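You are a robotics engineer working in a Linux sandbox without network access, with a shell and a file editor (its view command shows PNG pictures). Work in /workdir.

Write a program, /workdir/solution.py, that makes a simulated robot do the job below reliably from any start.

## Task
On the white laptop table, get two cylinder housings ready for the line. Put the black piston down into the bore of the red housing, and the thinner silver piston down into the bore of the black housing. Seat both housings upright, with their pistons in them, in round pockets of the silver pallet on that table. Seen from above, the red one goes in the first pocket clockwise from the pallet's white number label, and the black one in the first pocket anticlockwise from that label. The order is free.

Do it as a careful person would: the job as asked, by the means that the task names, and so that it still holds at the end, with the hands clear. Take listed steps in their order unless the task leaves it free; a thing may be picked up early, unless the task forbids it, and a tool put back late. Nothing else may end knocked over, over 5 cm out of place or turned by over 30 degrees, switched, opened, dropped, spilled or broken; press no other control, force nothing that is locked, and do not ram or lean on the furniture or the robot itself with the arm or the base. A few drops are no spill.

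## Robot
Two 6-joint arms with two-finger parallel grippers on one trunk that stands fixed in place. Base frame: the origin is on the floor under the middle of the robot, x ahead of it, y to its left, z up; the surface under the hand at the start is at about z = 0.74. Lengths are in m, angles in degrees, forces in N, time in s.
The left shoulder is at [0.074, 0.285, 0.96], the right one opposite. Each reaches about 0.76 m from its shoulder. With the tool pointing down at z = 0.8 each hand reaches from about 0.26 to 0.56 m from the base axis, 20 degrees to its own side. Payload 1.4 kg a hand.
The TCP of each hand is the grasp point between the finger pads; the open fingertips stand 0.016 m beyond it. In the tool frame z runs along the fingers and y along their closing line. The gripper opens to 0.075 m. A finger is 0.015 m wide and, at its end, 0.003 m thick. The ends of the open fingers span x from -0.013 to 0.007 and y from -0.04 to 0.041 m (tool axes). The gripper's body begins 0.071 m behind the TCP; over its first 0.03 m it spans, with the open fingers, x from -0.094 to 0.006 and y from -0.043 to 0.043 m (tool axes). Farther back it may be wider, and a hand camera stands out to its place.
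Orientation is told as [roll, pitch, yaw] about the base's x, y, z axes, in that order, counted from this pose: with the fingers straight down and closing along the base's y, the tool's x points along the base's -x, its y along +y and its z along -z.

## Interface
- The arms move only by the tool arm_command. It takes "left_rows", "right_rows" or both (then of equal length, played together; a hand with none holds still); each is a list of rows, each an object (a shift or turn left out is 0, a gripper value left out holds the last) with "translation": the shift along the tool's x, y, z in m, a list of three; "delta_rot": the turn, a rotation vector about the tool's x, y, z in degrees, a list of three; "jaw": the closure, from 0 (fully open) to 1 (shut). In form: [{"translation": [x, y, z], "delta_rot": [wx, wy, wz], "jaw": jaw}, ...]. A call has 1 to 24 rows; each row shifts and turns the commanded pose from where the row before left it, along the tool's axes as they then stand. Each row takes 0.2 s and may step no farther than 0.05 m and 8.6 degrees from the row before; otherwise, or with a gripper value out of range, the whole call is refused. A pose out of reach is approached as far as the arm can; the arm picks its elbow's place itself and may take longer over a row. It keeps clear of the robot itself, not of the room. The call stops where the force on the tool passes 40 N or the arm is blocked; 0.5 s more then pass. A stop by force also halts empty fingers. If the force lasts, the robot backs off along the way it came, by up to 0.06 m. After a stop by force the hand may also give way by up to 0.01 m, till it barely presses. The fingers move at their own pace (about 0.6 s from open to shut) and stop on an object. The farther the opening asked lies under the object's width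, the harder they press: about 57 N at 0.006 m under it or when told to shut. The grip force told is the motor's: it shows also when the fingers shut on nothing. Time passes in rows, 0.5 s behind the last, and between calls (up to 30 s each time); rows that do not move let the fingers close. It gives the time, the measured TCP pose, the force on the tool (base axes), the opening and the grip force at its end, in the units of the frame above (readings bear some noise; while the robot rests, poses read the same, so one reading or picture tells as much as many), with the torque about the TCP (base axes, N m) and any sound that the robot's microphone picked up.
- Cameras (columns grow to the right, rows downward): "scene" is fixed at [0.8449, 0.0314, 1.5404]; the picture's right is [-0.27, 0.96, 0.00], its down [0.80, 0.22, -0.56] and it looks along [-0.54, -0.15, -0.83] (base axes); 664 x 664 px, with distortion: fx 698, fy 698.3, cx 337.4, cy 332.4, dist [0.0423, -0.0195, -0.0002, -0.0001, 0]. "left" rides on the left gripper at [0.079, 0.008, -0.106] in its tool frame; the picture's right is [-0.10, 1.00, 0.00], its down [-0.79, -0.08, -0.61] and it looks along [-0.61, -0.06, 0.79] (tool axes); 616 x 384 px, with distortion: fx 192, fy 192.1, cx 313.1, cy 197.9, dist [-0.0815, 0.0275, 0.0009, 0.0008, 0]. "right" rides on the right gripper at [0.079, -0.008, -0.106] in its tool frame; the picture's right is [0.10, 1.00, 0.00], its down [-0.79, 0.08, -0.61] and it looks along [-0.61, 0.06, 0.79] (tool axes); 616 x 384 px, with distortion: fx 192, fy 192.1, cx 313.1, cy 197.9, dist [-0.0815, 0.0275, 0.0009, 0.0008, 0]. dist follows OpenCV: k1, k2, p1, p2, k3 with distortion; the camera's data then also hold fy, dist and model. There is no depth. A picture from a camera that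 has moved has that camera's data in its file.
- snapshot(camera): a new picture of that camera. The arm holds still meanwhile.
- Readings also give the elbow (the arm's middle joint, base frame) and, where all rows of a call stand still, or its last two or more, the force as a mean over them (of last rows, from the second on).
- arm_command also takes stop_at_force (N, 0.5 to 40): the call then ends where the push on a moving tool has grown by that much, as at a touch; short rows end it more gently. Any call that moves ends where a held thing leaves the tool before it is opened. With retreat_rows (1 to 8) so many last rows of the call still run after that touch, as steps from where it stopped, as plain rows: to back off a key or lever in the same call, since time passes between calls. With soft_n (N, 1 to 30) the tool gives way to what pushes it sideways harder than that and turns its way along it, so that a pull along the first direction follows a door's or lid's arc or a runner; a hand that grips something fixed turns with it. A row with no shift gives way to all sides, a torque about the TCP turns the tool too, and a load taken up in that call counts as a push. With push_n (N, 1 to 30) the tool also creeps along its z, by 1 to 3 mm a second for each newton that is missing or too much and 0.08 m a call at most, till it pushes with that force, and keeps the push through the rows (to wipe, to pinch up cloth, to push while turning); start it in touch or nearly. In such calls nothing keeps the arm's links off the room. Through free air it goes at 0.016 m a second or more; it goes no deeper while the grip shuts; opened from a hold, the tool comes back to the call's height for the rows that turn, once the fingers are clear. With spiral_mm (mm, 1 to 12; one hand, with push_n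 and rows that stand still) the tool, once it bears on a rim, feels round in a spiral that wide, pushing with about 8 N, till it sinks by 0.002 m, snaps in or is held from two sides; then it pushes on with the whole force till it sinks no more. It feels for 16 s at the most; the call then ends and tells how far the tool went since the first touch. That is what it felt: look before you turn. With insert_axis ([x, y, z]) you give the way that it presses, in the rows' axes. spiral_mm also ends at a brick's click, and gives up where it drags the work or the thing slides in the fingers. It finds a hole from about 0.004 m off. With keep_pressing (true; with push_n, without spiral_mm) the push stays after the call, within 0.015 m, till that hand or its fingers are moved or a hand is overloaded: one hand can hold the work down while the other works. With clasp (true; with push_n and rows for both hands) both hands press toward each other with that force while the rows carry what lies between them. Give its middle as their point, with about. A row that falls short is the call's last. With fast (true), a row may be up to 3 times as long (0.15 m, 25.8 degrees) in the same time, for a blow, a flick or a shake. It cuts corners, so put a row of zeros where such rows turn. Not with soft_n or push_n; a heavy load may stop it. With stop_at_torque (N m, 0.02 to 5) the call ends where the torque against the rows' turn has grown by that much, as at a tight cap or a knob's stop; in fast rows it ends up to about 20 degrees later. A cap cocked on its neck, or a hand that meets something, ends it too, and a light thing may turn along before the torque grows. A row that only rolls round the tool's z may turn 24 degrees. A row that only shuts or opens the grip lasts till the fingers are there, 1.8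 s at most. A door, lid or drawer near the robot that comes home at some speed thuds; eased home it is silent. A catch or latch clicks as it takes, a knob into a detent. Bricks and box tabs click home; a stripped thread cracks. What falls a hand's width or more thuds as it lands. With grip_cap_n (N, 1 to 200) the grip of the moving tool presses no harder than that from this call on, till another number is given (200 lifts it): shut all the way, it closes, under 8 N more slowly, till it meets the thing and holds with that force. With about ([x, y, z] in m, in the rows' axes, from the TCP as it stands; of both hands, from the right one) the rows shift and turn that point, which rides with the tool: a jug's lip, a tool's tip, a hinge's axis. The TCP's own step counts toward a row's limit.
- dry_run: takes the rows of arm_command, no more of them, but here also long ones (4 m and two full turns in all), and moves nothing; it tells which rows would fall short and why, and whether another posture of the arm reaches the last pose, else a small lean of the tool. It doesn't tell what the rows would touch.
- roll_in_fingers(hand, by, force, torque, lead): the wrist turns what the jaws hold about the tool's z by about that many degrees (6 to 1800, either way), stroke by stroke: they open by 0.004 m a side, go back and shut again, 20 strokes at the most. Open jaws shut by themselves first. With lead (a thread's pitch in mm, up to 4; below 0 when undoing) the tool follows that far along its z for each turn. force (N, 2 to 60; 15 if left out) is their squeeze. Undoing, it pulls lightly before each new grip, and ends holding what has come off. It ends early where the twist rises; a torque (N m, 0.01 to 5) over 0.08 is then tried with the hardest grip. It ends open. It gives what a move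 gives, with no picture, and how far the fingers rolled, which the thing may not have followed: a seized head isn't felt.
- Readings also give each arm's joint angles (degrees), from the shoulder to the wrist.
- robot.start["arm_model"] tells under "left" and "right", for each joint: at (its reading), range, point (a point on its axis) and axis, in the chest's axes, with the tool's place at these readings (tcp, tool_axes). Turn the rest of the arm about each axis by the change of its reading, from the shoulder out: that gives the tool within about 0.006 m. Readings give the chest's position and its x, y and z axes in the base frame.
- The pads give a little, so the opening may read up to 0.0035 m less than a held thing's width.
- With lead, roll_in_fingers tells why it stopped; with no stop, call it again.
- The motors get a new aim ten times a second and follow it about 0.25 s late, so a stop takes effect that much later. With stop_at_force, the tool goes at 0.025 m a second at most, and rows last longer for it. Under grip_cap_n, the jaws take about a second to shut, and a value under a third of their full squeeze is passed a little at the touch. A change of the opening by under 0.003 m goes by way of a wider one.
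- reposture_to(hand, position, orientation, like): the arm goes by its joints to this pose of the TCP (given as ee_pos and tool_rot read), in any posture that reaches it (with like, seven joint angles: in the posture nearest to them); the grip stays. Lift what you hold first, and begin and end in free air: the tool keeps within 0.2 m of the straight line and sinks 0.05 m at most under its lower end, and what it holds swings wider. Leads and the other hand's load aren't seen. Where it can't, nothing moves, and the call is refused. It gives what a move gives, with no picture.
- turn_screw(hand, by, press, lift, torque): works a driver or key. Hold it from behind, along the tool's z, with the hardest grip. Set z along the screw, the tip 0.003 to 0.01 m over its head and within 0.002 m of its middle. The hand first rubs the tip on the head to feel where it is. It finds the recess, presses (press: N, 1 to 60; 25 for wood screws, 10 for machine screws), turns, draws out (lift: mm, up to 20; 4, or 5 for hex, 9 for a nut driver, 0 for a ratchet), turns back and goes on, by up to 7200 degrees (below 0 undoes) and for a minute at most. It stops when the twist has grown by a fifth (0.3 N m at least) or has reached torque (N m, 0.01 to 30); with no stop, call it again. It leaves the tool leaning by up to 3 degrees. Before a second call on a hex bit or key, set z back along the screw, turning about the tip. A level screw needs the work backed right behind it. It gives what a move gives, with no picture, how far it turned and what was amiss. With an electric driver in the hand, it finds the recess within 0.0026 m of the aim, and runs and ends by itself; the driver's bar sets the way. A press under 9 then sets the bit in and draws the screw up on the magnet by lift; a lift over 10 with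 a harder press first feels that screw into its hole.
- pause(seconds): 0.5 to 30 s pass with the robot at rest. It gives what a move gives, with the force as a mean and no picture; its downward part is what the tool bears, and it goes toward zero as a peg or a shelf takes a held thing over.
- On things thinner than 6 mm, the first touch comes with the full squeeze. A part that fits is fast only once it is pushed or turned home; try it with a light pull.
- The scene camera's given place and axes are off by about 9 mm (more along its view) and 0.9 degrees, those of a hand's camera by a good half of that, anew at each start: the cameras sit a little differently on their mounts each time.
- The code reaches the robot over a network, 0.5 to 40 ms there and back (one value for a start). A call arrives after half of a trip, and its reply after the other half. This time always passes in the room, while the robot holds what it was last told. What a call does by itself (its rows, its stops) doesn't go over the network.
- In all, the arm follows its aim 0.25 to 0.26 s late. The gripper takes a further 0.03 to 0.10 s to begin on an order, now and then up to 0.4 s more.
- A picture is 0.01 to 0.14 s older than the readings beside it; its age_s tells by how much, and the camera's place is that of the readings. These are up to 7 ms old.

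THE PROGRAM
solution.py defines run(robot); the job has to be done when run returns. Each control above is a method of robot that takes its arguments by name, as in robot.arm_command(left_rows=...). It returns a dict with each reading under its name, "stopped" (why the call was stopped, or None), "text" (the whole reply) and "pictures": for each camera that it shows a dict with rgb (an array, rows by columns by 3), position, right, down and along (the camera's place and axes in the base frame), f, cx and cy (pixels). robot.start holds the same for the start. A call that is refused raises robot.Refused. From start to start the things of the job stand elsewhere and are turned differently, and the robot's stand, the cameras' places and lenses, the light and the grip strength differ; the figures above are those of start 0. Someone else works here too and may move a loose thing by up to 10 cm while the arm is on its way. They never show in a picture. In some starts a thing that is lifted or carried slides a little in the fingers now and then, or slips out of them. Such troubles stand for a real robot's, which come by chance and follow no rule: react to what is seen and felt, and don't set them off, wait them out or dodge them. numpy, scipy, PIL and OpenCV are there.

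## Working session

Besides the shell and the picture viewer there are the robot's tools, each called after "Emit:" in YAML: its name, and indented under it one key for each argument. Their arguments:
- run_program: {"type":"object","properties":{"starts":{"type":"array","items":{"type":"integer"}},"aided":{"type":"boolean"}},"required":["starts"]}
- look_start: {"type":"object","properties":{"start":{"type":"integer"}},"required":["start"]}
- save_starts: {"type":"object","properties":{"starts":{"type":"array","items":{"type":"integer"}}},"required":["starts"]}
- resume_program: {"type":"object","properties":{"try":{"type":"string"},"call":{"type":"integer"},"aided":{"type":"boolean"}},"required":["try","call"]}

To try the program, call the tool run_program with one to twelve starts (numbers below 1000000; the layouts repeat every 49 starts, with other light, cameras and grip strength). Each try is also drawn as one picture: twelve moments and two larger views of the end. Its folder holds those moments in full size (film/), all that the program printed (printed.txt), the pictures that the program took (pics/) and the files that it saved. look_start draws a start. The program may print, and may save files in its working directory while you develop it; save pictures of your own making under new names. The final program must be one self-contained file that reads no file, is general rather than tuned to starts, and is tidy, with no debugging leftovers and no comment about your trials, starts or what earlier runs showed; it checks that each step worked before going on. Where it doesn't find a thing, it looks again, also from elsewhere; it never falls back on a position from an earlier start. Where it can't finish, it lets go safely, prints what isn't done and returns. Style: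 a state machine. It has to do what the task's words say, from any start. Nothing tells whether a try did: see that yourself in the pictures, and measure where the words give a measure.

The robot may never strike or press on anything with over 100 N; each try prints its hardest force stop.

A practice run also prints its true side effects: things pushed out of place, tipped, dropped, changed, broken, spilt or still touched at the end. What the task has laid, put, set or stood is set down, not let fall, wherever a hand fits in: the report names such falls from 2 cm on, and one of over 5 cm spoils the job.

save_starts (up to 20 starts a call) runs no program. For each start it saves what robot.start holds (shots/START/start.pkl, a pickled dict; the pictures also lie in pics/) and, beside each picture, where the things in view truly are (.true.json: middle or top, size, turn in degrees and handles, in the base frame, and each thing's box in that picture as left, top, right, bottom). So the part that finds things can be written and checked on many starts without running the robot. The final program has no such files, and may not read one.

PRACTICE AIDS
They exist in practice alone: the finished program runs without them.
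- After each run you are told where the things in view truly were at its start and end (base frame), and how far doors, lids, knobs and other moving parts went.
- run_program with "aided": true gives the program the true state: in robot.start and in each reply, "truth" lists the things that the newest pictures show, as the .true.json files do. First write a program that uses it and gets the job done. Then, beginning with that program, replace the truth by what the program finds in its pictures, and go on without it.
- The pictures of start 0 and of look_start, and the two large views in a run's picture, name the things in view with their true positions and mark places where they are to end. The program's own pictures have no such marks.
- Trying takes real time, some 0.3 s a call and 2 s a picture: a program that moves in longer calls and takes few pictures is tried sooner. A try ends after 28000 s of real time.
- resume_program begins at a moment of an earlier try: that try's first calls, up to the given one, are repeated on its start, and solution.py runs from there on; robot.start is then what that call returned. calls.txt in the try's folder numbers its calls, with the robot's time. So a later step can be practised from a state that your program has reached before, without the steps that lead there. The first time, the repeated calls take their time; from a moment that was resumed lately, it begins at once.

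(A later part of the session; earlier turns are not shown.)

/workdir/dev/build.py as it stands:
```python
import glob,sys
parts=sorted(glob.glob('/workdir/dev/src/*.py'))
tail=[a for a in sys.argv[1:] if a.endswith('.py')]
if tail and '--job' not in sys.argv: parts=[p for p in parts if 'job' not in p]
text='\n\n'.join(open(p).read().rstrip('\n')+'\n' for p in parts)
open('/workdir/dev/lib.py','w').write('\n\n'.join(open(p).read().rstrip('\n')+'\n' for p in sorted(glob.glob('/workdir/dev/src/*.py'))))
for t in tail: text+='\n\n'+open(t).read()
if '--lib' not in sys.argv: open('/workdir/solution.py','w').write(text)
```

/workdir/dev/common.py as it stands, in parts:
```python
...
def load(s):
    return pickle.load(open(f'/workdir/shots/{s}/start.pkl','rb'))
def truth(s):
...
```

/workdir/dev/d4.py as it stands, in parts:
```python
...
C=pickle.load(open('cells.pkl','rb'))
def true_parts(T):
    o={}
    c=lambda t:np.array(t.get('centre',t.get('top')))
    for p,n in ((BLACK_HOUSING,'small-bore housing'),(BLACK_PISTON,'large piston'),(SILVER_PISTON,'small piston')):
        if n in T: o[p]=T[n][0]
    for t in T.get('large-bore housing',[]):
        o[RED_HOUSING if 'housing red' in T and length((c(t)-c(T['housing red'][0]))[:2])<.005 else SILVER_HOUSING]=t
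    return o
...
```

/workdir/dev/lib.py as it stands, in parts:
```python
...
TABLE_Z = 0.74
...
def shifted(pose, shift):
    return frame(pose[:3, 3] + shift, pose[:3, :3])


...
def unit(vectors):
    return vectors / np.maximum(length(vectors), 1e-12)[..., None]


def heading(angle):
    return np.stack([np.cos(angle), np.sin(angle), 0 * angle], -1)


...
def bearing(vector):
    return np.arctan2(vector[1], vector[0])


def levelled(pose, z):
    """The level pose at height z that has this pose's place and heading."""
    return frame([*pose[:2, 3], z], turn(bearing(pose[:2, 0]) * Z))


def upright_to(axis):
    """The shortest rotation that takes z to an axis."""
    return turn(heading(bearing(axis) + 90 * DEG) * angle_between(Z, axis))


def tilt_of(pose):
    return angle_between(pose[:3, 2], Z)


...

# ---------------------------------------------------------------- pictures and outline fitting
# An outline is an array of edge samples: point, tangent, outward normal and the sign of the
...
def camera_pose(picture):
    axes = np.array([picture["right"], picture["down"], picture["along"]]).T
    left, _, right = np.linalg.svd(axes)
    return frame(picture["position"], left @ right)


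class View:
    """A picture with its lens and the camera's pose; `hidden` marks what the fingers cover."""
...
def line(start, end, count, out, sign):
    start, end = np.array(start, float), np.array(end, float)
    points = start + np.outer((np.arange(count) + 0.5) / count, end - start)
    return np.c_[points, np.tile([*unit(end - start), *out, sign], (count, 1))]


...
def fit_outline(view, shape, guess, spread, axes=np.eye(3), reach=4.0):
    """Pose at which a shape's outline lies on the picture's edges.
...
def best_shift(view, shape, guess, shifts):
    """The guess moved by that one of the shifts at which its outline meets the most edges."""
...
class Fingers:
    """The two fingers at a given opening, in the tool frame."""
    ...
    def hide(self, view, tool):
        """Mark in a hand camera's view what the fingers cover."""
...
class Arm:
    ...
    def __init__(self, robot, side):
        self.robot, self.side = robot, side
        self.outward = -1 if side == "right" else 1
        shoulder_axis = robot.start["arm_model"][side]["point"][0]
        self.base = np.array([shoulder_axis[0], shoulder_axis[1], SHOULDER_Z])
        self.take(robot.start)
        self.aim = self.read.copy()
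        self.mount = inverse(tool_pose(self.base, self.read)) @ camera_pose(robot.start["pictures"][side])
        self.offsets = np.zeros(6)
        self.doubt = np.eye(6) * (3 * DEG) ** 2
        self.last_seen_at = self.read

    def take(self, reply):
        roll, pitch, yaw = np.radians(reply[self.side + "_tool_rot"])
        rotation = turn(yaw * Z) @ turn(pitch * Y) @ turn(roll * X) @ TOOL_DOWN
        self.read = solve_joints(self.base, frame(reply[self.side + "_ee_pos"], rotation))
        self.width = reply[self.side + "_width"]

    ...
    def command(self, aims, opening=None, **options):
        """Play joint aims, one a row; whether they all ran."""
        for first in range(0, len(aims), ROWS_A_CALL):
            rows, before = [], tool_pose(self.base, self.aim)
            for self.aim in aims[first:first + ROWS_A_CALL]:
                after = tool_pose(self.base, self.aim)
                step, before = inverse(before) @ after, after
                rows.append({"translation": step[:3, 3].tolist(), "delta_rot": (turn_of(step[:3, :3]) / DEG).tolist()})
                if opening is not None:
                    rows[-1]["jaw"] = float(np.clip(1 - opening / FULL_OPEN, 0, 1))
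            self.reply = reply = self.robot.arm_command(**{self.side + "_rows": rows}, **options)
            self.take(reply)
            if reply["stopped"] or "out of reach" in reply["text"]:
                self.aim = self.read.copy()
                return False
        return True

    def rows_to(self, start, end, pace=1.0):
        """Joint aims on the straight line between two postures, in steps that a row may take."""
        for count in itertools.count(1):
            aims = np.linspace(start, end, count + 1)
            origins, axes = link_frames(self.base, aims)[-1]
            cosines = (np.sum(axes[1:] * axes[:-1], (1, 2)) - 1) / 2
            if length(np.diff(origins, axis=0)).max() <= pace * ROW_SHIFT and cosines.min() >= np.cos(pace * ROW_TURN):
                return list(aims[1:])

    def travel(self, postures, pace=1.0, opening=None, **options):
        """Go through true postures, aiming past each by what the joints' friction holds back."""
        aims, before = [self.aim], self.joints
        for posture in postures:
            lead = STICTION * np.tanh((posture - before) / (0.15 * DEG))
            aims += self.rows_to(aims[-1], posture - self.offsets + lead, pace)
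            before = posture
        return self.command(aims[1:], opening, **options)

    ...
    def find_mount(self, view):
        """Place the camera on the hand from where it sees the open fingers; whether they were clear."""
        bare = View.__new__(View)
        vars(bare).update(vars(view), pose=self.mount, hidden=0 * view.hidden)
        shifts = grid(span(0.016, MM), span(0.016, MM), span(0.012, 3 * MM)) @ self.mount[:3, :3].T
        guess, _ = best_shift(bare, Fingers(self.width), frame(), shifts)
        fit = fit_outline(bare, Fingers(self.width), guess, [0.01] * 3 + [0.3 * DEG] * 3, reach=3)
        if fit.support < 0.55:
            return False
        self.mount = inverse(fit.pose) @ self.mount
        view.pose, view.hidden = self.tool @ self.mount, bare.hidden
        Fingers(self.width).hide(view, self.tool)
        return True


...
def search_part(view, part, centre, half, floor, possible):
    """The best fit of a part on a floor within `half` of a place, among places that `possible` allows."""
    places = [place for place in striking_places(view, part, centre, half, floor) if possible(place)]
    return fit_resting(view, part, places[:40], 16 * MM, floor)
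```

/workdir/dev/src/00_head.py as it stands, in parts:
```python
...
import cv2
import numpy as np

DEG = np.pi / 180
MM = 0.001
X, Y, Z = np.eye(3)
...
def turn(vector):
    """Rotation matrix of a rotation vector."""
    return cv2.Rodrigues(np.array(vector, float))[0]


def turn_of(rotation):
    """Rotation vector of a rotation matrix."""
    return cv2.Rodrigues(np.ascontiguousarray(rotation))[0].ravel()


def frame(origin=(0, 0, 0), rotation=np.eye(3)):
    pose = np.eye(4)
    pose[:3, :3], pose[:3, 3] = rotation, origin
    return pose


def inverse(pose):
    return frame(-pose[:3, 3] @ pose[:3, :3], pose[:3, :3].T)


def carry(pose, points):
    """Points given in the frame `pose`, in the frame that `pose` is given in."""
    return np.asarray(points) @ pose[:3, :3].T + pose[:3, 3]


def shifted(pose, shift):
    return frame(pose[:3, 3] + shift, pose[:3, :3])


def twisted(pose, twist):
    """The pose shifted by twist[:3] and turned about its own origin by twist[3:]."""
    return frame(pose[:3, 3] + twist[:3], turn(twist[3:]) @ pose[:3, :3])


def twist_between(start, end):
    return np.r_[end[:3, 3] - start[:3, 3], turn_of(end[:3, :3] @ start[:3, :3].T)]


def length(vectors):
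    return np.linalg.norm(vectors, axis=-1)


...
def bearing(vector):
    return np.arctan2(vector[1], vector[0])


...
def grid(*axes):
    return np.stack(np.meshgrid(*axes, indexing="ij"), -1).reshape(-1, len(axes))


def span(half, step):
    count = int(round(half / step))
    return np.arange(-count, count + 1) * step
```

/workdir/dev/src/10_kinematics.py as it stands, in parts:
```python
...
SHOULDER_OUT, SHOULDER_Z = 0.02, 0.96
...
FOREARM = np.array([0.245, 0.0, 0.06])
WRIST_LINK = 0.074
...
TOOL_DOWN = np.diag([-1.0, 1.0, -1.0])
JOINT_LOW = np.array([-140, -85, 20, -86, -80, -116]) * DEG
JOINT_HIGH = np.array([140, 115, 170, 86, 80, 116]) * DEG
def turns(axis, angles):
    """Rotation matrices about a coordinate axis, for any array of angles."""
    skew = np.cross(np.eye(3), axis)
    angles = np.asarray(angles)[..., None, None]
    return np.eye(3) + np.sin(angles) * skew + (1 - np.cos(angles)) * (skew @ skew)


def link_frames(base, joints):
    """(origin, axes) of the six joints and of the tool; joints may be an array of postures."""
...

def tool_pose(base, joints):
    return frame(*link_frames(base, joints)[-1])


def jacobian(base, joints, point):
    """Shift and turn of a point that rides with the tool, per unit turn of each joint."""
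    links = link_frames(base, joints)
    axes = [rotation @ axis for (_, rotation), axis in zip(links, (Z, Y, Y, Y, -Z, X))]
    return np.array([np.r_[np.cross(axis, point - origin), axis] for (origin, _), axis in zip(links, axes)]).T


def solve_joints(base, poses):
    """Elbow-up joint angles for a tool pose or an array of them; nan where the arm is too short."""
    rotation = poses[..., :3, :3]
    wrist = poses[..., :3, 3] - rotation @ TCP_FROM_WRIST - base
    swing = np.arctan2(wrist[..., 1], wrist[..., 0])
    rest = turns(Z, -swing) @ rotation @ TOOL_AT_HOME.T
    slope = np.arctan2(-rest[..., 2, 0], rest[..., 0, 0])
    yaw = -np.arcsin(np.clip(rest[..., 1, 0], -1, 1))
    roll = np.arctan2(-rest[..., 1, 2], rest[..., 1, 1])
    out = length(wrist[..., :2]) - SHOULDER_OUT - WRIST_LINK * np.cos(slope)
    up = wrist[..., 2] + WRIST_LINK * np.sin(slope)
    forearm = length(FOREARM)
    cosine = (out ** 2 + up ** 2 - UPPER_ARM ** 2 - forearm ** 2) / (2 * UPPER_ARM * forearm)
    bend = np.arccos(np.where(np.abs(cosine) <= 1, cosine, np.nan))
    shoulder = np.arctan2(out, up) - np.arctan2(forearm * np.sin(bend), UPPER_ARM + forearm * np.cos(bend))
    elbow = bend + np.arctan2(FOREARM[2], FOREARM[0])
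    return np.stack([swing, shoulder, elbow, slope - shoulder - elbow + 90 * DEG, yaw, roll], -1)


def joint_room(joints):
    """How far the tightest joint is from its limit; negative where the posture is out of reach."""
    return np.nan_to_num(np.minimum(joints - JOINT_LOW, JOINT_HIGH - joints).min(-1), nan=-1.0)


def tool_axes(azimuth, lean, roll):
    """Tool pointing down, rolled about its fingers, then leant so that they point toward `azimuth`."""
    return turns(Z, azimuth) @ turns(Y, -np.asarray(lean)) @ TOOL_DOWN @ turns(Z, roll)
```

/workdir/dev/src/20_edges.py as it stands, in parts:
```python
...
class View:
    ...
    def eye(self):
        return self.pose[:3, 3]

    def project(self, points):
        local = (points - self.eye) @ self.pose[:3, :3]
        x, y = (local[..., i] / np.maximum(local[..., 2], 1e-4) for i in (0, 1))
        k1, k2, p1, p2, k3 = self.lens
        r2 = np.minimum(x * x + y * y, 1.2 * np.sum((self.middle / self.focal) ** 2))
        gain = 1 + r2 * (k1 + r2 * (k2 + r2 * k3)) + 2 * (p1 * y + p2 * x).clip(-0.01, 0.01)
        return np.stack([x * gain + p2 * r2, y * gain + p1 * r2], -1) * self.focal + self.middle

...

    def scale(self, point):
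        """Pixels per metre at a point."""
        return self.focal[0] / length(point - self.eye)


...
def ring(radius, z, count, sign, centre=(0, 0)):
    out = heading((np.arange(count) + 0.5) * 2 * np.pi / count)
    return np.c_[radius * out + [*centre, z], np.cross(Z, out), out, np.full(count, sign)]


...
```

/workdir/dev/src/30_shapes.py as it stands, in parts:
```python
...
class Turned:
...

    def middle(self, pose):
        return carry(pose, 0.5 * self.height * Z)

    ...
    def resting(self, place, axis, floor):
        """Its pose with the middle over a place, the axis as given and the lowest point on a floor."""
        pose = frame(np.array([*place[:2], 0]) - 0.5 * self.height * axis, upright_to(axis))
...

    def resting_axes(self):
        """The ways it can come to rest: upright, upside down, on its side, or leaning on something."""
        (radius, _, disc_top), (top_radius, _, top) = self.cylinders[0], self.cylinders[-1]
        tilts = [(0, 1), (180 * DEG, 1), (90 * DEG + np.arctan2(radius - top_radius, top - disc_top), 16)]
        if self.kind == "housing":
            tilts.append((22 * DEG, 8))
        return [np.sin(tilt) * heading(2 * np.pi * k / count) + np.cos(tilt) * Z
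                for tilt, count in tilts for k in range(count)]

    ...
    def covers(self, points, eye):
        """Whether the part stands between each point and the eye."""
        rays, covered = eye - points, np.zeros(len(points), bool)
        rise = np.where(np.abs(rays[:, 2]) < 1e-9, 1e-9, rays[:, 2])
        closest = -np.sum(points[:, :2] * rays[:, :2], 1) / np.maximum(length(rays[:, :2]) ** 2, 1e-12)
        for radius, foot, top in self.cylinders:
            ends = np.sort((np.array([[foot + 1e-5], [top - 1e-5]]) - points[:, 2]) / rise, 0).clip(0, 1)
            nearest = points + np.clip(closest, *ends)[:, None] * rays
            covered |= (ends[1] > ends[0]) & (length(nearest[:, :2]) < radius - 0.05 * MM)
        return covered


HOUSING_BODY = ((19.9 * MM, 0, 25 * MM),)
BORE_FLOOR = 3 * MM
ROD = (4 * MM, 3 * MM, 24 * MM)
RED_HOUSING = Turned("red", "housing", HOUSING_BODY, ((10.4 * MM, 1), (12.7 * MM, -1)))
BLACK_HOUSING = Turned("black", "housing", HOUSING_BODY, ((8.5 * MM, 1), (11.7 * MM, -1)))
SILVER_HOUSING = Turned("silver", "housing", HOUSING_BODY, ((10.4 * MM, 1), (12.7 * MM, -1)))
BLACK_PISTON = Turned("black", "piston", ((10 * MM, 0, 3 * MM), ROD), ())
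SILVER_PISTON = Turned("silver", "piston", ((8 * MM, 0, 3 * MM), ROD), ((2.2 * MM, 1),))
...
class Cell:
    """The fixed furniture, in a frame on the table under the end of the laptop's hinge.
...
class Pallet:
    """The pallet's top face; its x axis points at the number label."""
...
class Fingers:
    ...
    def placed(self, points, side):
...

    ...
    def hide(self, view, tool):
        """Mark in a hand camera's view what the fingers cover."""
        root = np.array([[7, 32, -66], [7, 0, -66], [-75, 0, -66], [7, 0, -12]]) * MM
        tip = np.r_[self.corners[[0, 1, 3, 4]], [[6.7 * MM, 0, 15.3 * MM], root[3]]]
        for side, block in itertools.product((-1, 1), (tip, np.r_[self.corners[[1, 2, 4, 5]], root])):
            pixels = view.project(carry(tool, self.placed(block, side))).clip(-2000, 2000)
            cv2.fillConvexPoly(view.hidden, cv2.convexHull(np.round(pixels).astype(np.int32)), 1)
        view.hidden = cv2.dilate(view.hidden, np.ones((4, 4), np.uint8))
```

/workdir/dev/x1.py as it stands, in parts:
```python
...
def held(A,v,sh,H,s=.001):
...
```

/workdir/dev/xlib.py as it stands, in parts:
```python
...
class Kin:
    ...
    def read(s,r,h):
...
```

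```bash
cd /workdir/dev; cat > src/40_arm.py <<'E'
# ---------------------------------------------------------------- one arm

FULL_OPEN = 0.075
GRIP_FORCE = 30
ROW_SHIFT, ROW_TURN, ROWS_A_CALL = 0.04, 8 * DEG, 24
STICTION = np.array([0.22, 0.7, 0.6, 0.4, 0.3, 0.25]) * DEG     # how far a joint trails its aim
SWING, WRIST_YAW, ROLL = 0, 4, 5


class Interrupted(Exception):
    """A move ended early: the arm met something, fell short or lost what it held."""


class Arm:
    """Moves one arm and keeps an estimate of how its true pose differs from the readings.

    `offsets` holds what is to be added to the six joint readings and to the x and y of the shoulder.
    """

    def __init__(self, robot, side):
        self.robot, self.side = robot, side
        self.shoulder = np.array([*robot.start["arm_model"][side]["point"][0][:2], SHOULDER_Z])
        self.take(robot.start)
        self.aim, self.droop = self.read.copy(), np.zeros(6)
        self.mount = inverse(tool_pose(self.shoulder, self.read)) @ camera_pose(robot.start["pictures"][side])
        self.offsets = np.zeros(8)
        self.doubt = np.diag([3 * DEG] * 6 + [0.015] * 2) ** 2
        self.last_seen_at = self.read
        self.calibrated = False

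    def take(self, reply):
        roll, pitch, yaw = np.radians(reply[self.side + "_tool_rot"])
        rotation = turn(yaw * Z) @ turn(pitch * Y) @ turn(roll * X) @ TOOL_DOWN
        self.read = solve_joints(self.shoulder, frame(reply[self.side + "_ee_pos"], rotation), stretch=True)
        self.width = reply[self.side + "_width"]

    @property
    def base(self):
        return self.shoulder + [*self.offsets[6:], 0]

    @property
    def joints(self):
        return self.read + self.offsets[:6]

    @property
    def tool(self):
        return tool_pose(self.base, self.joints)

    def room(self, postures):
        return joint_room(postures - self.offsets[:6])

    def posture(self, tool):
        """Joint angles for a pose of the tool, or for the nearest that the stretched arm reaches."""
        joints = solve_joints(self.base, tool, stretch=True)
        return np.clip(joints - self.offsets[:6], JOINT_LOW, JOINT_HIGH) + self.offsets[:6]

    def play(self, rows, **options):
        try:
            reply = self.robot.arm_command(**{self.side + "_rows": rows}, **options)
        except self.robot.Refused as refusal:
            raise Interrupted(str(refusal)) from refusal
        self.take(reply)
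        if reply["stopped"] or "out of reach" in reply["text"]:
            self.aim = self.read.copy()
            raise Interrupted(reply["stopped"] or "out of reach")

    def command(self, aims):
        """Play joint aims, one a row."""
        for first in range(0, len(aims), ROWS_A_CALL):
            batch = aims[first:first + ROWS_A_CALL]
            poses = [tool_pose(self.shoulder, aim) for aim in [self.aim, *batch]]
            steps = [inverse(before) @ after for before, after in zip(poses, poses[1:])]
            self.play([{"translation": step[:3, 3].tolist(), "delta_rot": (turn_of(step[:3, :3]) / DEG).tolist()} for step in steps])
            self.aim = batch[-1]

    def rows_to(self, start, end, pace):
        """Joint aims on the straight line between two postures, in steps that a row may take."""
        for count in itertools.count(1):
            aims = np.linspace(start, end, count + 1)
            origins, axes = link_frames(self.shoulder, aims)[-1]
            cosines = (np.sum(axes[1:] * axes[:-1], (1, 2)) - 1) / 2
            if length(np.diff(origins, axis=0)).max() <= pace * ROW_SHIFT and cosines.min() >= np.cos(pace * ROW_TURN):
                return list(aims[1:])

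    def travel(self, postures, pace, frozen=()):
        """Go through true postures, aiming past each by what the joints' friction holds back."""
        aims, before = [self.aim], self.joints
        for posture in postures:
            aim = posture - self.offsets[:6] + self.droop + STICTION * np.tanh((posture - before) / (0.15 * DEG))
            aim[list(frozen)] = (self.read + self.droop)[list(frozen)]
            aims += self.rows_to(aims[-1], aim, pace)
            before = posture
        self.command(aims[1:])

    def move(self, tool, pace=0.3):
        """Take the tool to a pose nearby on a straight line."""
        start = self.tool
        twist = twist_between(start, tool)
        shares = np.linspace(0, 1, int(length(twist[:3]) / 0.015) + 2)[1:]
        self.travel([self.posture(twisted(start, share * twist)) for share in shares], pace)

    def settle(self, tool):
        """Shake the joints about a pose in free air till they rest on it, and learn how far they droop there."""
        wanted = self.posture(tool) - self.offsets[:6]
        aim = wanted + self.droop
        swings = np.linspace(2, 0.7, 8) * (-1) ** np.arange(8)
        self.command(self.rows_to(self.aim, aim, 0.3) + list(aim + np.outer(swings, STICTION)) + [aim])
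        self.droop = self.droop + 0.7 * (wanted - self.read)

    def nudge(self, point, goal, direction):
        """Bring a point of the tool frame level with a goal along one direction, by shaking a single joint."""
        for _ in range(4):
            place = carry(self.tool, point)
            error = (goal - place) @ direction
            if abs(error) < 0.4 * MM:
                break
            joint = WRIST_YAW if abs(error) < 4 * MM else SWING
            step = error / (jacobian(self.base, self.joints, place)[:3, joint] @ direction)
            aims = np.tile(self.read + self.droop, (7, 1))
            aims[:, joint] += step + np.sign(step) * STICTION[joint] * np.array([3, -2.6, 2.3, -1.9, 1.6, -1.2, 0])
            self.command(list(aims))

    def set_opening(self, opening):
        """Ease the joints' strain, so that nothing jerks, then move the fingers and wait for them."""
        self.command(self.rows_to(self.aim, self.read + self.droop, 0.5))
        row = {"jaw": float(np.clip(1 - opening / FULL_OPEN, 0, 1))}
        for _ in range(5):
            before = self.width
            self.play([row], grip_cap_n=GRIP_FORCE)
            if abs(self.width - opening) < 1.5 * MM or abs(self.width - before) < 0.4 * MM:
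                break

    def look(self):
        picture = self.robot.snapshot(camera=self.side)["pictures"][self.side]
        moved = length((self.read - self.last_seen_at) * [1, 1, 1, 1, 1, 0.5])
        self.doubt[:6, :6] += np.eye(6) * ((0.05 * DEG) ** 2 + (0.02 * moved) ** 2)
        self.last_seen_at = self.read
        view = View(picture, self.tool @ self.mount)
        Fingers(self.width).hide(view, self.tool)
        return view

    def correct(self, view, fit, truth, known, noise):
        """Improve the offsets by a fit whose true pose is known in some components of its twist.

        The view is moved with the arm, and the fit's pose is returned as it then stands.
        """
        seen = inverse(view.pose) @ fit.pose
        slopes = np.c_[jacobian(self.base, self.joints, fit.pose[:3, 3]), np.eye(6, 2)][known]
        spread = slopes @ self.doubt @ slopes.T + (fit.covariance + np.diag(noise) ** 2)[np.ix_(known, known)]
        gain = self.doubt @ slopes.T @ np.linalg.inv(spread)
        self.offsets = self.offsets + gain @ twist_between(fit.pose, truth)[known]
        self.doubt = self.doubt - gain @ slopes @ self.doubt
        view.pose = self.tool @ self.mount
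        return view.pose @ seen

    def find_mount(self, view):
        """Place the camera on the hand from where it sees the open fingers; whether they were clear."""
        fingers, bare = Fingers(self.width), copy.copy(view)
        bare.pose, bare.hidden = self.mount, 0 * view.hidden
        shifts = grid(span(0.016, MM), span(0.016, MM), span(0.012, 3 * MM)) @ self.mount[:3, :3].T
        guess, _ = best_shift(bare, fingers, frame(), shifts)
        fit = fit_outline(bare, fingers, guess, [0.01] * 3 + [0.3 * DEG] * 3, reach=3)
        if fit.support < 0.55:
            return False
        self.mount = inverse(fit.pose) @ self.mount
        view.pose, view.hidden = self.tool @ self.mount, bare.hidden
        fingers.hide(view, self.tool)
        return True
E
python - <<'E'
s=open('/workdir/dev/src/10_kinematics.py').read()
s=s.replace('''def solve_joints(base, poses):
    """Elbow-up joint angles for a tool pose or an array of them; nan where the arm is too short."""''','''def solve_joints(base, poses, stretch=False):
    """Elbow-up joint angles for a tool pose or an array of them; where the arm is too short, nan or stretched out."""''')
s=s.replace("    bend = np.arccos(np.where(np.abs(cosine) <= 1, cosine, np.nan))","    bend = np.arccos(np.clip(cosine, -1, 1) if stretch else np.where(np.abs(cosine) <= 1, cosine, np.nan))")
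open('/workdir/dev/src/10_kinematics.py','w').write(s)
s=open('/workdir/dev/src/00_head.py').read()
s=s.replace('''    pose = np.eye(4)
    pose[:3, :3], pose[:3, 3] = rotation, origin
    return pose
''','''    """A pose, or an array of them."""
    pose = np.zeros(np.broadcast_shapes(np.shape(origin)[:-1], np.shape(rotation)[:-2]) + (4, 4))
    pose[..., :3, :3], pose[..., :3, 3], pose[..., 3, 3] = rotation, origin, 1
    return pose
''').replace("    return frame(pose[:3, 3] + shift, pose[:3, :3])","    return frame(pose[..., :3, 3] + shift, pose[..., :3, :3])")
s=s.replace("import numpy as np\n","import numpy as np\nfrom scipy import sparse\nfrom scipy.sparse.csgraph import dijkstra\n")
s=s.replace("    return np.arctan2(vector[1], vector[0])","    return np.arctan2(vector[..., 1], vector[..., 0])")
open('/workdir/dev/src/00_head.py','w').write(s)
E
grep -n "joint" ../runs/011_start2/calls.txt | head -3; python - <<'E'
import pickle
s=pickle.load(open('/workdir/shots/0/start.pkl','rb'))
print([k for k in s]);print(s['arm_model']['right']['range'],s['arm_model']['right']['at'],s['right_joint angles'] if 'right_joint angles' in s else '')
E
```

```text
['stopped', 'text', 'time_s', 'left_ee_pos', 'left_tool_rot', 'left_contact_force', 'left_wrist_torque', 'left_width', 'left_grip_force', 'left_joint angles', 'left_elbow', 'right_ee_pos', 'right_tool_rot', 'right_contact_force', 'right_wrist_torque', 'right_width', 'right_grip_force', 'right_joint angles', 'right_elbow', 'chest position', 'chest axes', 'pictures', 'arm_model']
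[[-148.0, 173.0], [-88.0, 118.0], [0.0, 0.0], [2.0, 175.0], [-88.0, 88.0], [2.0, 178.0], [-118.0, 118.0]] [8.04, 2.79, 0.0, 95.21, 82.06, 89.57, 8.07] [8.0, 2.8, 0.0, 95.2, 82.1, 89.6, 8.1]
```

```bash
cd /workdir/dev; sed -i 's/            self.aim = self.read.copy()\n            raise/X/' src/40_arm.py; python - <<'E'
s=open('/workdir/dev/src/40_arm.py').read()
s=s.replace("            self.aim = self.read.copy()\n            raise","            self.aim = self.read + self.droop\n            raise")
open('/workdir/dev/src/40_arm.py','w').write(s)
E
cat > src/55_world.py <<'E'
# ---------------------------------------------------------------- what stands where

@dataclass
class Solid:
    """A box, or a cylinder about its z axis: the pose of its middle and its half sizes."""
    pose: np.ndarray
    half: np.ndarray
    is_round: bool = False

    def distance(self, points):
        local = np.abs((points - self.pose[:3, 3]) @ self.pose[:3, :3])
        beyond = [local[..., axis] - self.half[axis] for axis in range(3)]
        if self.is_round:
            beyond[:2] = [np.hypot(local[..., 0], local[..., 1]) - self.half[0]]
        return np.sqrt(sum(gap.clip(0) ** 2 for gap in beyond)) + np.maximum.reduce(beyond).clip(None, 0)


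def box(pose, low, high):
    """A box by two opposite corners, in mm in a frame."""
    low, high = np.array(low) * MM, np.array(high) * MM
    return Solid(pose @ frame((low + high) / 2), (high - low) / 2)


class World:
    """The poses of the cell, the pallet and the parts, as far as they are known."""
    pocket_sides = {RED_HOUSING: -1, BLACK_HOUSING: 1}      # clockwise and anticlockwise from the label
    housing_for = {BLACK_PISTON: RED_HOUSING, SILVER_PISTON: BLACK_HOUSING}

    def __init__(self):
        self.cell = self.pallet = None
        self.parts = {}
        self.placed = set()

    def seat(self, part):
        """The pose in which a part is to end."""
        if part.kind == "piston":
            return self.seat(self.housing_for[part]) @ frame(BORE_FLOOR * Z)
        return self.pallet @ frame([*Pallet.pocket * [1, self.pocket_sides[part]], -Pallet.pocket_depth])

    def move_pallet(self, pose):
        """Take a new pose of the pallet; what stands on it goes with it."""
        pose = levelled(pose, Pallet.top_z)
        for part, before in self.parts.items():
            if self.floor_at(part.middle(before)) == Pallet.top_z:
                self.parts[part] = pose @ inverse(self.pallet) @ before
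        self.pallet = pose

    def floor_at(self, place):
        """Height of what a part would stand on at a place; None off the table."""
        if self.pallet is not None and np.all(np.abs(carry(inverse(self.pallet), place)[:2]) < Pallet.half_size):
            return Pallet.top_z
        spot = tuple(map(float, carry(inverse(self.cell), place)[:2]))
        for area, height in ((Cell.laptop, Cell.laptop_height), (Cell.table, 0)):
            if cv2.pointPolygonTest(np.float32(area), spot, False) > 0:
                return TABLE_Z + height
        return None

    def furniture(self):
        """The table, then the laptop with its lid, plug and lead, the next station and the robot's own beam."""
        lid = self.cell @ frame(29 * MM * Z, turn(125 * DEG * X))
        solids = [box(frame(TABLE_Z * Z), (-900, -1200, -200), (1500, 1200, 0)),
                  box(self.cell, (-370, -12, 0), (0, 250, 24)),
                  box(lid, (-370, -8, -6), (0, 250, 10)),
                  box(self.cell, (0, 152, 0), (36, 168, 30)),
                  box(self.cell, (445, -500, -200), (1200, 290, 85)),
                  box(self.cell, (520, -500, 0), (1200, 290, 250)),
                  box(frame(), (-60, -425, 825), (190, 425, 895))]
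        for start, end in zip(Cell.lead, Cell.lead[1:]):
            stretch = self.cell @ frame([*start, 0], turn(bearing(end - start) * Z))
            solids.append(box(stretch, (0, -4, 0), (length(end - start) / MM, 4, 10)))
        return solids

    def solids(self, without=()):
        solids = self.furniture()
        if self.pallet is not None:
            solids.append(box(self.pallet, (*-Pallet.half_size / MM, -41), (*Pallet.half_size / MM, 0)))
        for part, pose in self.parts.items():
            if part not in without:
                solids.append(Solid(pose @ frame(0.5 * part.height * Z), np.array([part.radius, part.radius, 0.5 * part.height]), True))
        return solids
E
cat > src/60_plan.py <<'E'
# ---------------------------------------------------------------- planning
# A hold is the pose of a held part in the tool frame. The pads keep the part's axis in their plane, so a
# hold has one angle, its lean: how far the fingers lean from the vertical when the part is upright.

OPENING = {"housing": 58 * MM, "piston": 24 * MM}
GRIP_BELOW_TOP = {"housing": 10 * MM, "piston": 4 * MM}
FINGERTIP_Z = 16 * MM

# Spheres (x, y, z, radius in mm) that fill a finger, with y counted outward from its pad, and the hand.
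FINGER_SPHERES = np.array(
    [(x, size, z, size) for xs, z, size in (((-1, 5), 14.5, 1.7), ((-7, -1, 4.5), 8, 2.3), ((-14, -5, 4), 2, 2.8),
                                            ((-21, -9, 3), -11, 4), ((-28, -13, 1), -24, 6.5),
                                            ((-42, -22, -2), -39, 10), ((-65, -36, -8), -56, 15)) for x in xs]) * MM
HAND_SPHERES = np.array(
    [(x, y, -86, 17) for x in (-81, -56, -32, -7) for y in (-36, -12, 12, 36)]
    + [(-44, 0, z, 35) for z in (-120, -150)] + [(x, 0, -135, 12) for x in (10, 35, 60)]) * MM
CAMERA_SPHERE = np.array([0, 0, -10, 19]) * MM

# A part goes into its hole tilted, sliding toward its low edge till that edge finds the far wall. Each
# step gives its foot's place ahead of and above the pocket's floor or the bore's mouth, and the share of
# the tilt. The last steps aim beyond what the part can reach, so that the soft arm presses it home.
SLIDES = {"housing": np.array([(-5, 13, 1), (-2.5, 4, 1), (1, -1, 1), (4, -3, 1), (1, -5, 0)]) * [MM, MM, 1],
          "piston": np.array([(-7, 8, 1), (-2, 1, 1), (1, -3.5, 1), (2.5, -8, 1), (0, -9, 0.35)]) * [MM, MM, 1]}
SLIDE_TILTS = {"housing": {8: 0, -8: 1.5}, "piston": {20: 0, 12: 0.3, 28: 0.3, -14: 1.5}}       # degrees: cost
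DETOUR_COST = 6.0


def lean_of(axes_in_tool):
    return np.arctan2(-axes_in_tool[..., 0], -axes_in_tool[..., 2])


def hold_with(origin, lean):
    return frame(origin, tool_axes(0, lean, 0).T)


def squared_up(part, hold):
    """The hold as the closed pads make it: centred between them, with the part's axis in their plane."""
    gripped = (part.height - GRIP_BELOW_TOP[part.kind]) * Z
    turned = hold_with(np.zeros(3), lean_of(hold[:3, 2]))
    return shifted(turned, carry(hold, gripped) * [1, 0, 1] - carry(turned, gripped))


def load_spheres(part, hold):
    """Spheres that fill a held part, in the tool frame."""
    size = 4 * MM
    around = (part.radius - size) * heading(np.arange(8) * 45 * DEG)
    levels = (size,) if part.kind == "piston" else (size, part.height - size)
    points = np.vstack([around + z * Z for z in levels])
    return np.c_[carry(hold, points), np.full(len(points), size)]


@dataclass
class Grasp:
    cost: float
    axes: np.ndarray            # of the tool
    bite: float                 # how far the fingertips reach past the gripped point
    away: np.ndarray            # direction from which the hand comes and in which it lifts

    def tool(self, part, pose, back=0.0):
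        gripped = carry(pose, (part.height - GRIP_BELOW_TOP[part.kind]) * Z)
        return frame(gripped - self.axes[..., 2] * (FINGERTIP_Z - self.bite) + back * self.away, self.axes)


@dataclass
class Slide:
    cost: float
    spin: float                 # bearing of the hand
    plane: float                # bearing of the plane in which the arm bends
    tilt: float

    def tool(self, hold, target, step):
        ahead, up, share = step
        origin = target + np.asarray(np.sign(self.tilt) * ahead)[..., None] * heading(self.plane) + up * Z
        axes = turns(Z, self.plane) @ turns(Y, share * self.tilt) @ turns(Z, self.spin - self.plane)
        return frame(origin, axes) @ inverse(hold)


@dataclass
class SetDown:
    cost: float
    pose: np.ndarray            # of the part as it touches the table


class Planner:
    """Chooses poses and ways for one arm that keep clear of all that the world holds."""

    def __init__(self, arm, world):
        self.arm, self.world = arm, world

    def strain(self, postures, opening, margins, without=(), load=np.zeros((0, 4))):
        """Cost of postures for coming near things and joint limits; infinite where they touch or are out of reach.

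        `margins` are the gaps wished for at the fingers with their load, and at the rest of the arm.
        """
        room = self.arm.room(postures)
        costs, valid = np.full(room.shape, np.inf), room > 0
        links = link_frames(self.arm.base, postures[valid])
        fingers = [(FINGER_SPHERES + [0, opening / 2, 0, 0]) * [1, side, 1, 1] for side in (-1, 1)]
        camera = np.r_[carry(self.arm.mount, CAMERA_SPHERE[:3]), CAMERA_SPHERE[3]]
        forearm = [(x, 0, FOREARM[2], 0.04) for x in np.linspace(0, FOREARM[0], 5)]
        wrist = [(0, 0, 0, 0.042)] + [(WRIST_LINK, 0, z, 0.036) for z in (0, 0.03, 0.058)]
        groups = [(links[-1], np.vstack([*fingers, load, HAND_SPHERES, camera])), (links[2], np.array(forearm)), (links[3], np.array(wrist))]
        centres = np.concatenate([origin[:, None] + spheres[:, :3] @ axes.swapaxes(1, 2) for (origin, axes), spheres in groups], 1)
        radii = np.concatenate([spheres[:, 3] for _, spheres in groups])
        wished = np.where(np.arange(len(radii)) < 2 * len(FINGER_SPHERES) + len(load), *margins)
        total = 0.5 * (1 - room[valid] / (15 * DEG)).clip(0) ** 2
        for solid in self.world.solids(without):
            lack = (1 - (solid.distance(centres) - radii) / wished).max(1, initial=0)
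            total += 3 * lack ** 2 + 30 * (lack - 0.7).clip(0) + 1000 * (lack - 1).clip(0)
        costs[valid] = total
        return costs

    def close_strain(self, tools, *args, **options):
        """The strain of tool poses for work close to things, with a preference for a straight wrist."""
        postures = solve_joints(self.arm.base, tools)
        costs = self.strain(postures, *args, margins=(8 * MM, 20 * MM), **options)
        costs += np.nan_to_num(0.5 * postures[..., WRIST_YAW] ** 2 + 0.15 * postures[..., ROLL] ** 2)
        return np.where(costs < 25, costs, np.inf)

    def way(self, goal, margin, load=np.zeros((0, 4))):
        """Postures from here to a goal: the straight way in joint angles, raised or drawn in where it must be."""
        arm = self.arm
        line = np.array([arm.joints, *arm.rows_to(arm.joints, goal, 0.55), goal])
        rises = np.array([0, 10, 20, 32, 46, 62, 80, 100, 125, 155, 190, 230]) * MM
        pulls = np.array([0, 20, 45, 80, 125]) * MM
        shifts = rises[:, None, None] * Z - pulls[:, None] * heading(line[:, SWING])[:, None, None]
        tools = shifted(tool_pose(arm.base, line)[:, None, None], shifts)
        postures = solve_joints(arm.base, tools)
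        postures[:, 0, 0] = line
        costs = self.strain(postures, arm.width, (margin, margin + 10 * MM), load=load)
        costs[[0, -1], 0, 0] = 0
        nodes, edges = np.arange(costs.size).reshape(costs.shape), []
        for step in itertools.product((0, 1), (-1, 0, 1), (-1, 0, 1)):
            here, there = (tuple(slice(max(sign * d, 0), n + min(sign * d, 0)) for d, n in zip(step, costs.shape)) for sign in (-1, 1))
            distance = length(tools[there][..., :3, 3] - tools[here][..., :3, 3]) + 0.01
            edges.append(np.stack([distance * (1 + costs[here] + costs[there]), nodes[here], nodes[there]]).reshape(3, -1))
        weights, starts, ends = np.hstack(edges)[:, np.isfinite(np.hstack(edges)[0])]
        graph = sparse.csr_matrix((weights, (starts.astype(int), ends.astype(int))), (costs.size,) * 2)
        before, route = dijkstra(graph, indices=0, return_predecessors=True)[1], [nodes[-1, 0, 0]]
        while route[-1] > 0:
            route.append(before[route[-1]])
        if route[-1] < 0 or costs.flat[route].max() > max(60, 1.2 * costs[1, 0, 0]):
            return None
        return list(postures.reshape(-1, 6)[route[-2::-1]])

    def viewpoint(self, target, distance, lean, roll=0.0, margin=25 * MM, load=np.zeros((0, 4))):
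        """A posture from which the hand's camera sees a place from about this distance, or None."""
        arm = self.arm
        aside, leans, farther = grid(span(90 * DEG, 15 * DEG), np.arange(-20, 51, 5) * DEG, [1, 1.2, 1.5, 1.9]).T
        axes = tool_axes(bearing(target - arm.base) + aside, leans, roll)
        sights = (axes @ unit(np.array([-0.42, 0, 1]))) * distance * farther[:, None]
        postures = solve_joints(arm.base, frame(target - sights - axes @ arm.mount[:3, 3], axes))
        costs = self.strain(postures, arm.width, (margin, margin), load=load)
        costs += aside ** 2 + 3 * (leans - lean) ** 2 + 2 * (farther - 1)
        rays = target - sights[:, None] * np.linspace(0.15, 1, 25)[:, None]
        costs += 5 * np.any([solid.distance(rays).min(1) < 0.012 for solid in self.world.furniture()[1:7]], 0)
        return postures[costs.argmin()] if costs.min() < 12 else None

    def slide(self, part, hold):
        """The best way to slide a part that is held so into its place, or None."""
        target = self.entry(part)
        aside, tilts = grid(span(100 * DEG, 10 * DEG), list(SLIDE_TILTS[part.kind])).T
        spins = bearing(target - self.arm.base) + aside
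        planes = np.nan_to_num(solve_joints(self.arm.base, frame(target, turns(Z, spins)) @ inverse(hold), stretch=True)[:, SWING])
        slides, steps = Slide(0, spins, planes, tilts * DEG), SLIDES[part.kind]
        sunk = steps[-1] * [0, part.kind == "piston", 1]
        without = [part, self.world.housing_for.get(part)]
        costs = np.max([self.close_strain(slides.tool(hold, target, step), OPENING[part.kind], without=without)
                        for step in (steps[0] + [0, 0.02, 0], steps[0], steps[1] + [0.008, 0, 0], sunk)], 0)
        lean = lean_of(hold[:3, 2]) - tilts * DEG
        costs += [SLIDE_TILTS[part.kind][tilt] for tilt in tilts] + 2 * (lean - 15 * DEG) ** 2 + 0.5 * aside ** 2
        best = costs.argmin()
        return Slide(costs[best], spins[best], planes[best], tilts[best] * DEG) if np.isfinite(costs[best]) else None

    def entry(self, part):
        """The place from which the steps of a part's slide are counted."""
        seat = self.world.seat(part)[:3, 3]
        return seat if part.kind == "housing" else seat + (RED_HOUSING.height - BORE_FLOOR) * Z

    def free_spots(self, part):
        """A few places on the table, well within reach, where a part can be set down and taken again."""
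        spots = carry(self.world.cell, grid(np.arange(0.06, 0.35, 0.02), np.arange(-0.06, 0.39, 0.02), [0.005]))
        gaps = np.min([solid.distance(spots) for solid in self.world.solids([part])[1:]], 0) - part.radius
        costs = 30 * (0.05 - gaps).clip(0) + 6 * np.abs(length((spots - self.arm.base)[:, :2]) - 0.41)
        chosen = []
        for spot in spots[np.argsort(costs)][np.sort(costs) < 1.5]:
            if all(length(spot - other) > 0.07 for other in chosen):
                chosen.append(spot)
        return chosen[:4]

    def set_down(self, part, hold):
        """The best way to put a held part on the table: so that it comes to stand upright, or else on its side."""
        lying = part.lying_tilt
        options = [(tilt * DEG, (tilt / 20) ** 2) for tilt in range(-30, 31, 10)] + [(-lying, DETOUR_COST), (lying, DETOUR_COST)]
        poses, costs = [], []
        for rank, spot in enumerate(self.free_spots(part)):
            for (tilt, cost), aside in itertools.product(options, span(150 * DEG, 30 * DEG)):
                axes = turn((bearing(spot - self.arm.base) + aside) * Z) @ turn(tilt * Y)
                poses.append(frame(part.resting(spot, axes[:, 2], TABLE_Z)[:3, 3], axes))
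                costs.append(cost + 0.1 * rank + (abs(tilt) == lying) * abs(np.cos(aside)))
        if not poses:
            return None
        tools = np.array(poses) @ inverse(hold)
        costs += np.max([self.close_strain(shifted(tools, up * Z), OPENING[part.kind], without=[part]) for up in (0, 0.04)], 0)
        return SetDown(costs.min(), poses[costs.argmin()]) if np.isfinite(costs.min()) else None

    def grasps(self, part):
        """For each lean at which the part can be taken where it lies, the best grasp."""
        pose, opening = self.world.parts[part], OPENING[part.kind]
        rolls = span(30 * DEG, 10 * DEG) if part.kind == "piston" else [0]
        aside, leans, rolls = grid(span(175 * DEG, 7 * DEG), span(145 * DEG, 5 * DEG), rolls).T
        axes = upright_to(pose[:3, 2]) @ tool_axes(bearing(pose[:3, 3] - self.arm.base) + aside, leans, rolls)
        skews = np.abs(np.arcsin(axes[..., 1] @ pose[:3, 2]))
        useful = (axes[:, 2, 2] < -0.5) & ((rolls == 0) | (leans > 25 * DEG))
        axes, skews, found = axes[useful], skews[useful], {}
        for (bite, shallow), slanted in itertools.product(((6 * MM, 0), (3 * MM, 1.5)), (False, True)):
            grasps = Grasp(0, axes, bite, unit(0.3 * Z - axes[..., 2]) if slanted else Z + 0 * axes[..., 2])
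            costs = shallow + 0.2 * slanted + (skews / (12 * DEG)) ** 2
            costs += self.close_strain(grasps.tool(part, pose), opening, without=[part])
            for back in (0.03, 0.06):
                left = np.isfinite(costs)
                costs[left] += 0.5 * self.close_strain(grasps.tool(part, pose, back)[left], opening, without=[part])
            for index in np.flatnonzero(np.isfinite(costs)):
                lean = round(lean_of(pose[:3, 2] @ axes[index]) / (5 * DEG))
                if lean not in found or costs[index] < found[lean].cost:
                    found[lean] = Grasp(costs[index], axes[index], bite, grasps.away[index])
        return sorted(found.values(), key=lambda grasp: grasp.cost)

    def grasp(self, part):
        """The grasp that is best together with the putting down that it allows, or None."""
        pose, best, grasps = self.world.parts[part], None, self.grasps(part)
        for onward, extra in ((self.slide, 0), (self.set_down, DETOUR_COST)):
            for grasp in grasps:
                if best is None or grasp.cost + extra < best.cost:
                    step = onward(part, squared_up(part, inverse(grasp.tool(part, pose)) @ pose))
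                    if step and (best is None or grasp.cost + extra + step.cost < best.cost):
                        best = Grasp(grasp.cost + extra + step.cost, grasp.axes, grasp.bite, grasp.away)
        return best
E
python - <<'E'
s=open('/workdir/dev/src/30_shapes.py').read()
s=s.replace('''        (radius, _, disc_top), (top_radius, _, top) = self.cylinders[0], self.cylinders[-1]
        tilts = [(0, 1), (180 * DEG, 1), (90 * DEG + np.arctan2(radius - top_radius, top - disc_top), 16)]
''','''        tilts = [(0, 1), (180 * DEG, 1), (self.lying_tilt, 16)]
''').replace('''    def middle(self, pose):''','''    @property
    def lying_tilt(self):
        (radius, _, disc_top), (top_radius, _, top) = self.cylinders[0], self.cylinders[-1]
        return 90 * DEG + np.arctan2(radius - top_radius, top - disc_top)

    def middle(self, pose):''')
s=s.replace('''        return covered

''','''        return covered

    def hide(self, view, pose):
        """Mark in a view what the part covers."""
        for radius, *ends in self.cylinders:
            view.hide(carry(pose, np.vstack([ring(radius + MM, z, 16, 0)[:, :3] for z in ends])))

''',1)
s=s.replace('''            pixels = view.project(carry(tool, self.placed(block, side))).clip(-2000, 2000)
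            cv2.fillConvexPoly(view.hidden, cv2.convexHull(np.round(pixels).astype(np.int32)), 1)
''','''            view.hide(carry(tool, self.placed(block, side)))
''')
open('/workdir/dev/src/30_shapes.py','w').write(s)
s=open('/workdir/dev/src/20_edges.py').read()
s=s.replace('''    def scale(self, point):''','''    def hide(self, corners):
        """Mark what a convex body with these corners covers."""
        pixels = np.round(self.project(corners).clip(-2000, 2000)).astype(np.int32)
        self.hidden = cv2.fillConvexPoly(self.hidden.copy(), cv2.convexHull(pixels), 1)

    def without(self, parts):
        """A copy of the view in which these parts, given with their poses, are hidden too."""
        view = copy.copy(self)
        for part, pose in parts:
            part.hide(view, pose)
        return view

    def scale(self, point):''')
open('/workdir/dev/src/20_edges.py','w').write(s)
E
python build.py --lib; cat > pl.py <<'E'
from d4 import *
class Fake:
    Refused=Exception
    def __init__(s,k): s.start=load(k)
def world_of(s):
    cam,cell,pal=C[s];T=truth(s);W=World();W.cell=shifted(room(T),.74*Z) if 'laptop lid' in T else cell
    if 'carrier pallet' in T: t=T['carrier pallet'][0];W.pallet=frame([*t['centre'][:2],.781],turn(t['yaw']*DEG*Z))
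    else: W.pallet=levelled(pal,.781)
    v=View(load(s)['pictures']['scene'],cam)
    for p,t in true_parts(T).items():
        ax=Z
        if t['tilt']>8:
            f=search_part(v,p,np.array(t['centre']),.03,TABLE_Z,lambda p:True);ax=f.pose[:3,2]
        W.parts[p]=p.resting(t['centre'],ax,TABLE_Z)
    return W
def plan_all(s):
    W=world_of(s);R=Fake(s);arms=[Arm(R,'right'),Arm(R,'left')];o=f'{s:2d}';t0=time.time()
    base=arms[s==38].base;order=sorted((RED_HOUSING,BLACK_HOUSING),key=lambda p:-length((W.seat(p)[:3,3]-base)[:2]))+[BLACK_PISTON,SILVER_PISTON]
    for p in order:
        for A in (arms[::-1] if s==38 else arms):
            P=Planner(A,W);g=P.grasp(p)
            if g: break
        o+=f" |{p.colour[0]}{p.kind[0]}{'L' if A.side=='left' else ''} "
        if not g: o+='NONE'
        else:
            pose=W.parts[p];T=g.tool(p,pose);H=squared_up(p,inverse(T)@pose);sl=P.slide(p,H);q=solve_joints(A.base,T)/DEG
            sk=np.arcsin(T[:3,1]@pose[:3,2])/DEG
            o+=f"c{g.cost:.1f} l{lean_of(H[:3,2])/DEG:.0f}"+(f" y{q[4]:.0f},{q[5]:.0f}" if abs(q[4])+abs(q[5])>30 else '')+(f" sk{sk:.0f}" if abs(sk)>3 else '')+(' b' if g.bite<.004 else '')
            if sl and sl.cost<DETOUR_COST+1: o+=(f" t{sl.tilt/DEG:.0f}" if round(sl.tilt/DEG) not in(8,20) else '')+(f" s{(sl.spin-sl.plane)/DEG:.0f}" if abs(sl.spin-sl.plane)>.1 else '')
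            else: d=P.set_down(p,H);o+=f" DOWN t{tilt_of(d.pose)/DEG:.0f}"
        W.parts[p]=W.seat(p)
    print(o,f'{time.time()-t0:.0f}s',flush=True)
if __name__=='__main__':
    for s in (range(int(sys.argv[1]),49,2) if len(sys.argv)==2 else map(int,sys.argv[2:])): plan_all(s)
E
python - <<'E'
s=open('/workdir/dev/src/10_kinematics.py').read()
print(s[s.index('def tool_pose'):s.index('def jacobian')])
E
export OMP_NUM_THREADS=1; python pl.py x 0 12 31 38
```

```text
def tool_pose(base, joints):
    return frame(*link_frames(base, joints)[-1])



 0 |bh c0.9 l15 |rh c0.8 l-0 |bp c0.0 l35 |sp c0.0 l35 4s
12 |rh c0.9 l10 |bh c9.7 l-75 y28,74 DOWN t30 |bp c0.0 l35 |sp c0.0 l35 6s
31 |bh c1.7 l35 |rh c1.2 l25 |bp c12.4 l56 y2,-29 sk-26 b |sp c1.0 l45 y34,42 t12 3s
38 |bhL c1.0 l20 |rhL c1.2 l25 |bpL c0.0 l35 |sp NONE 3s
```

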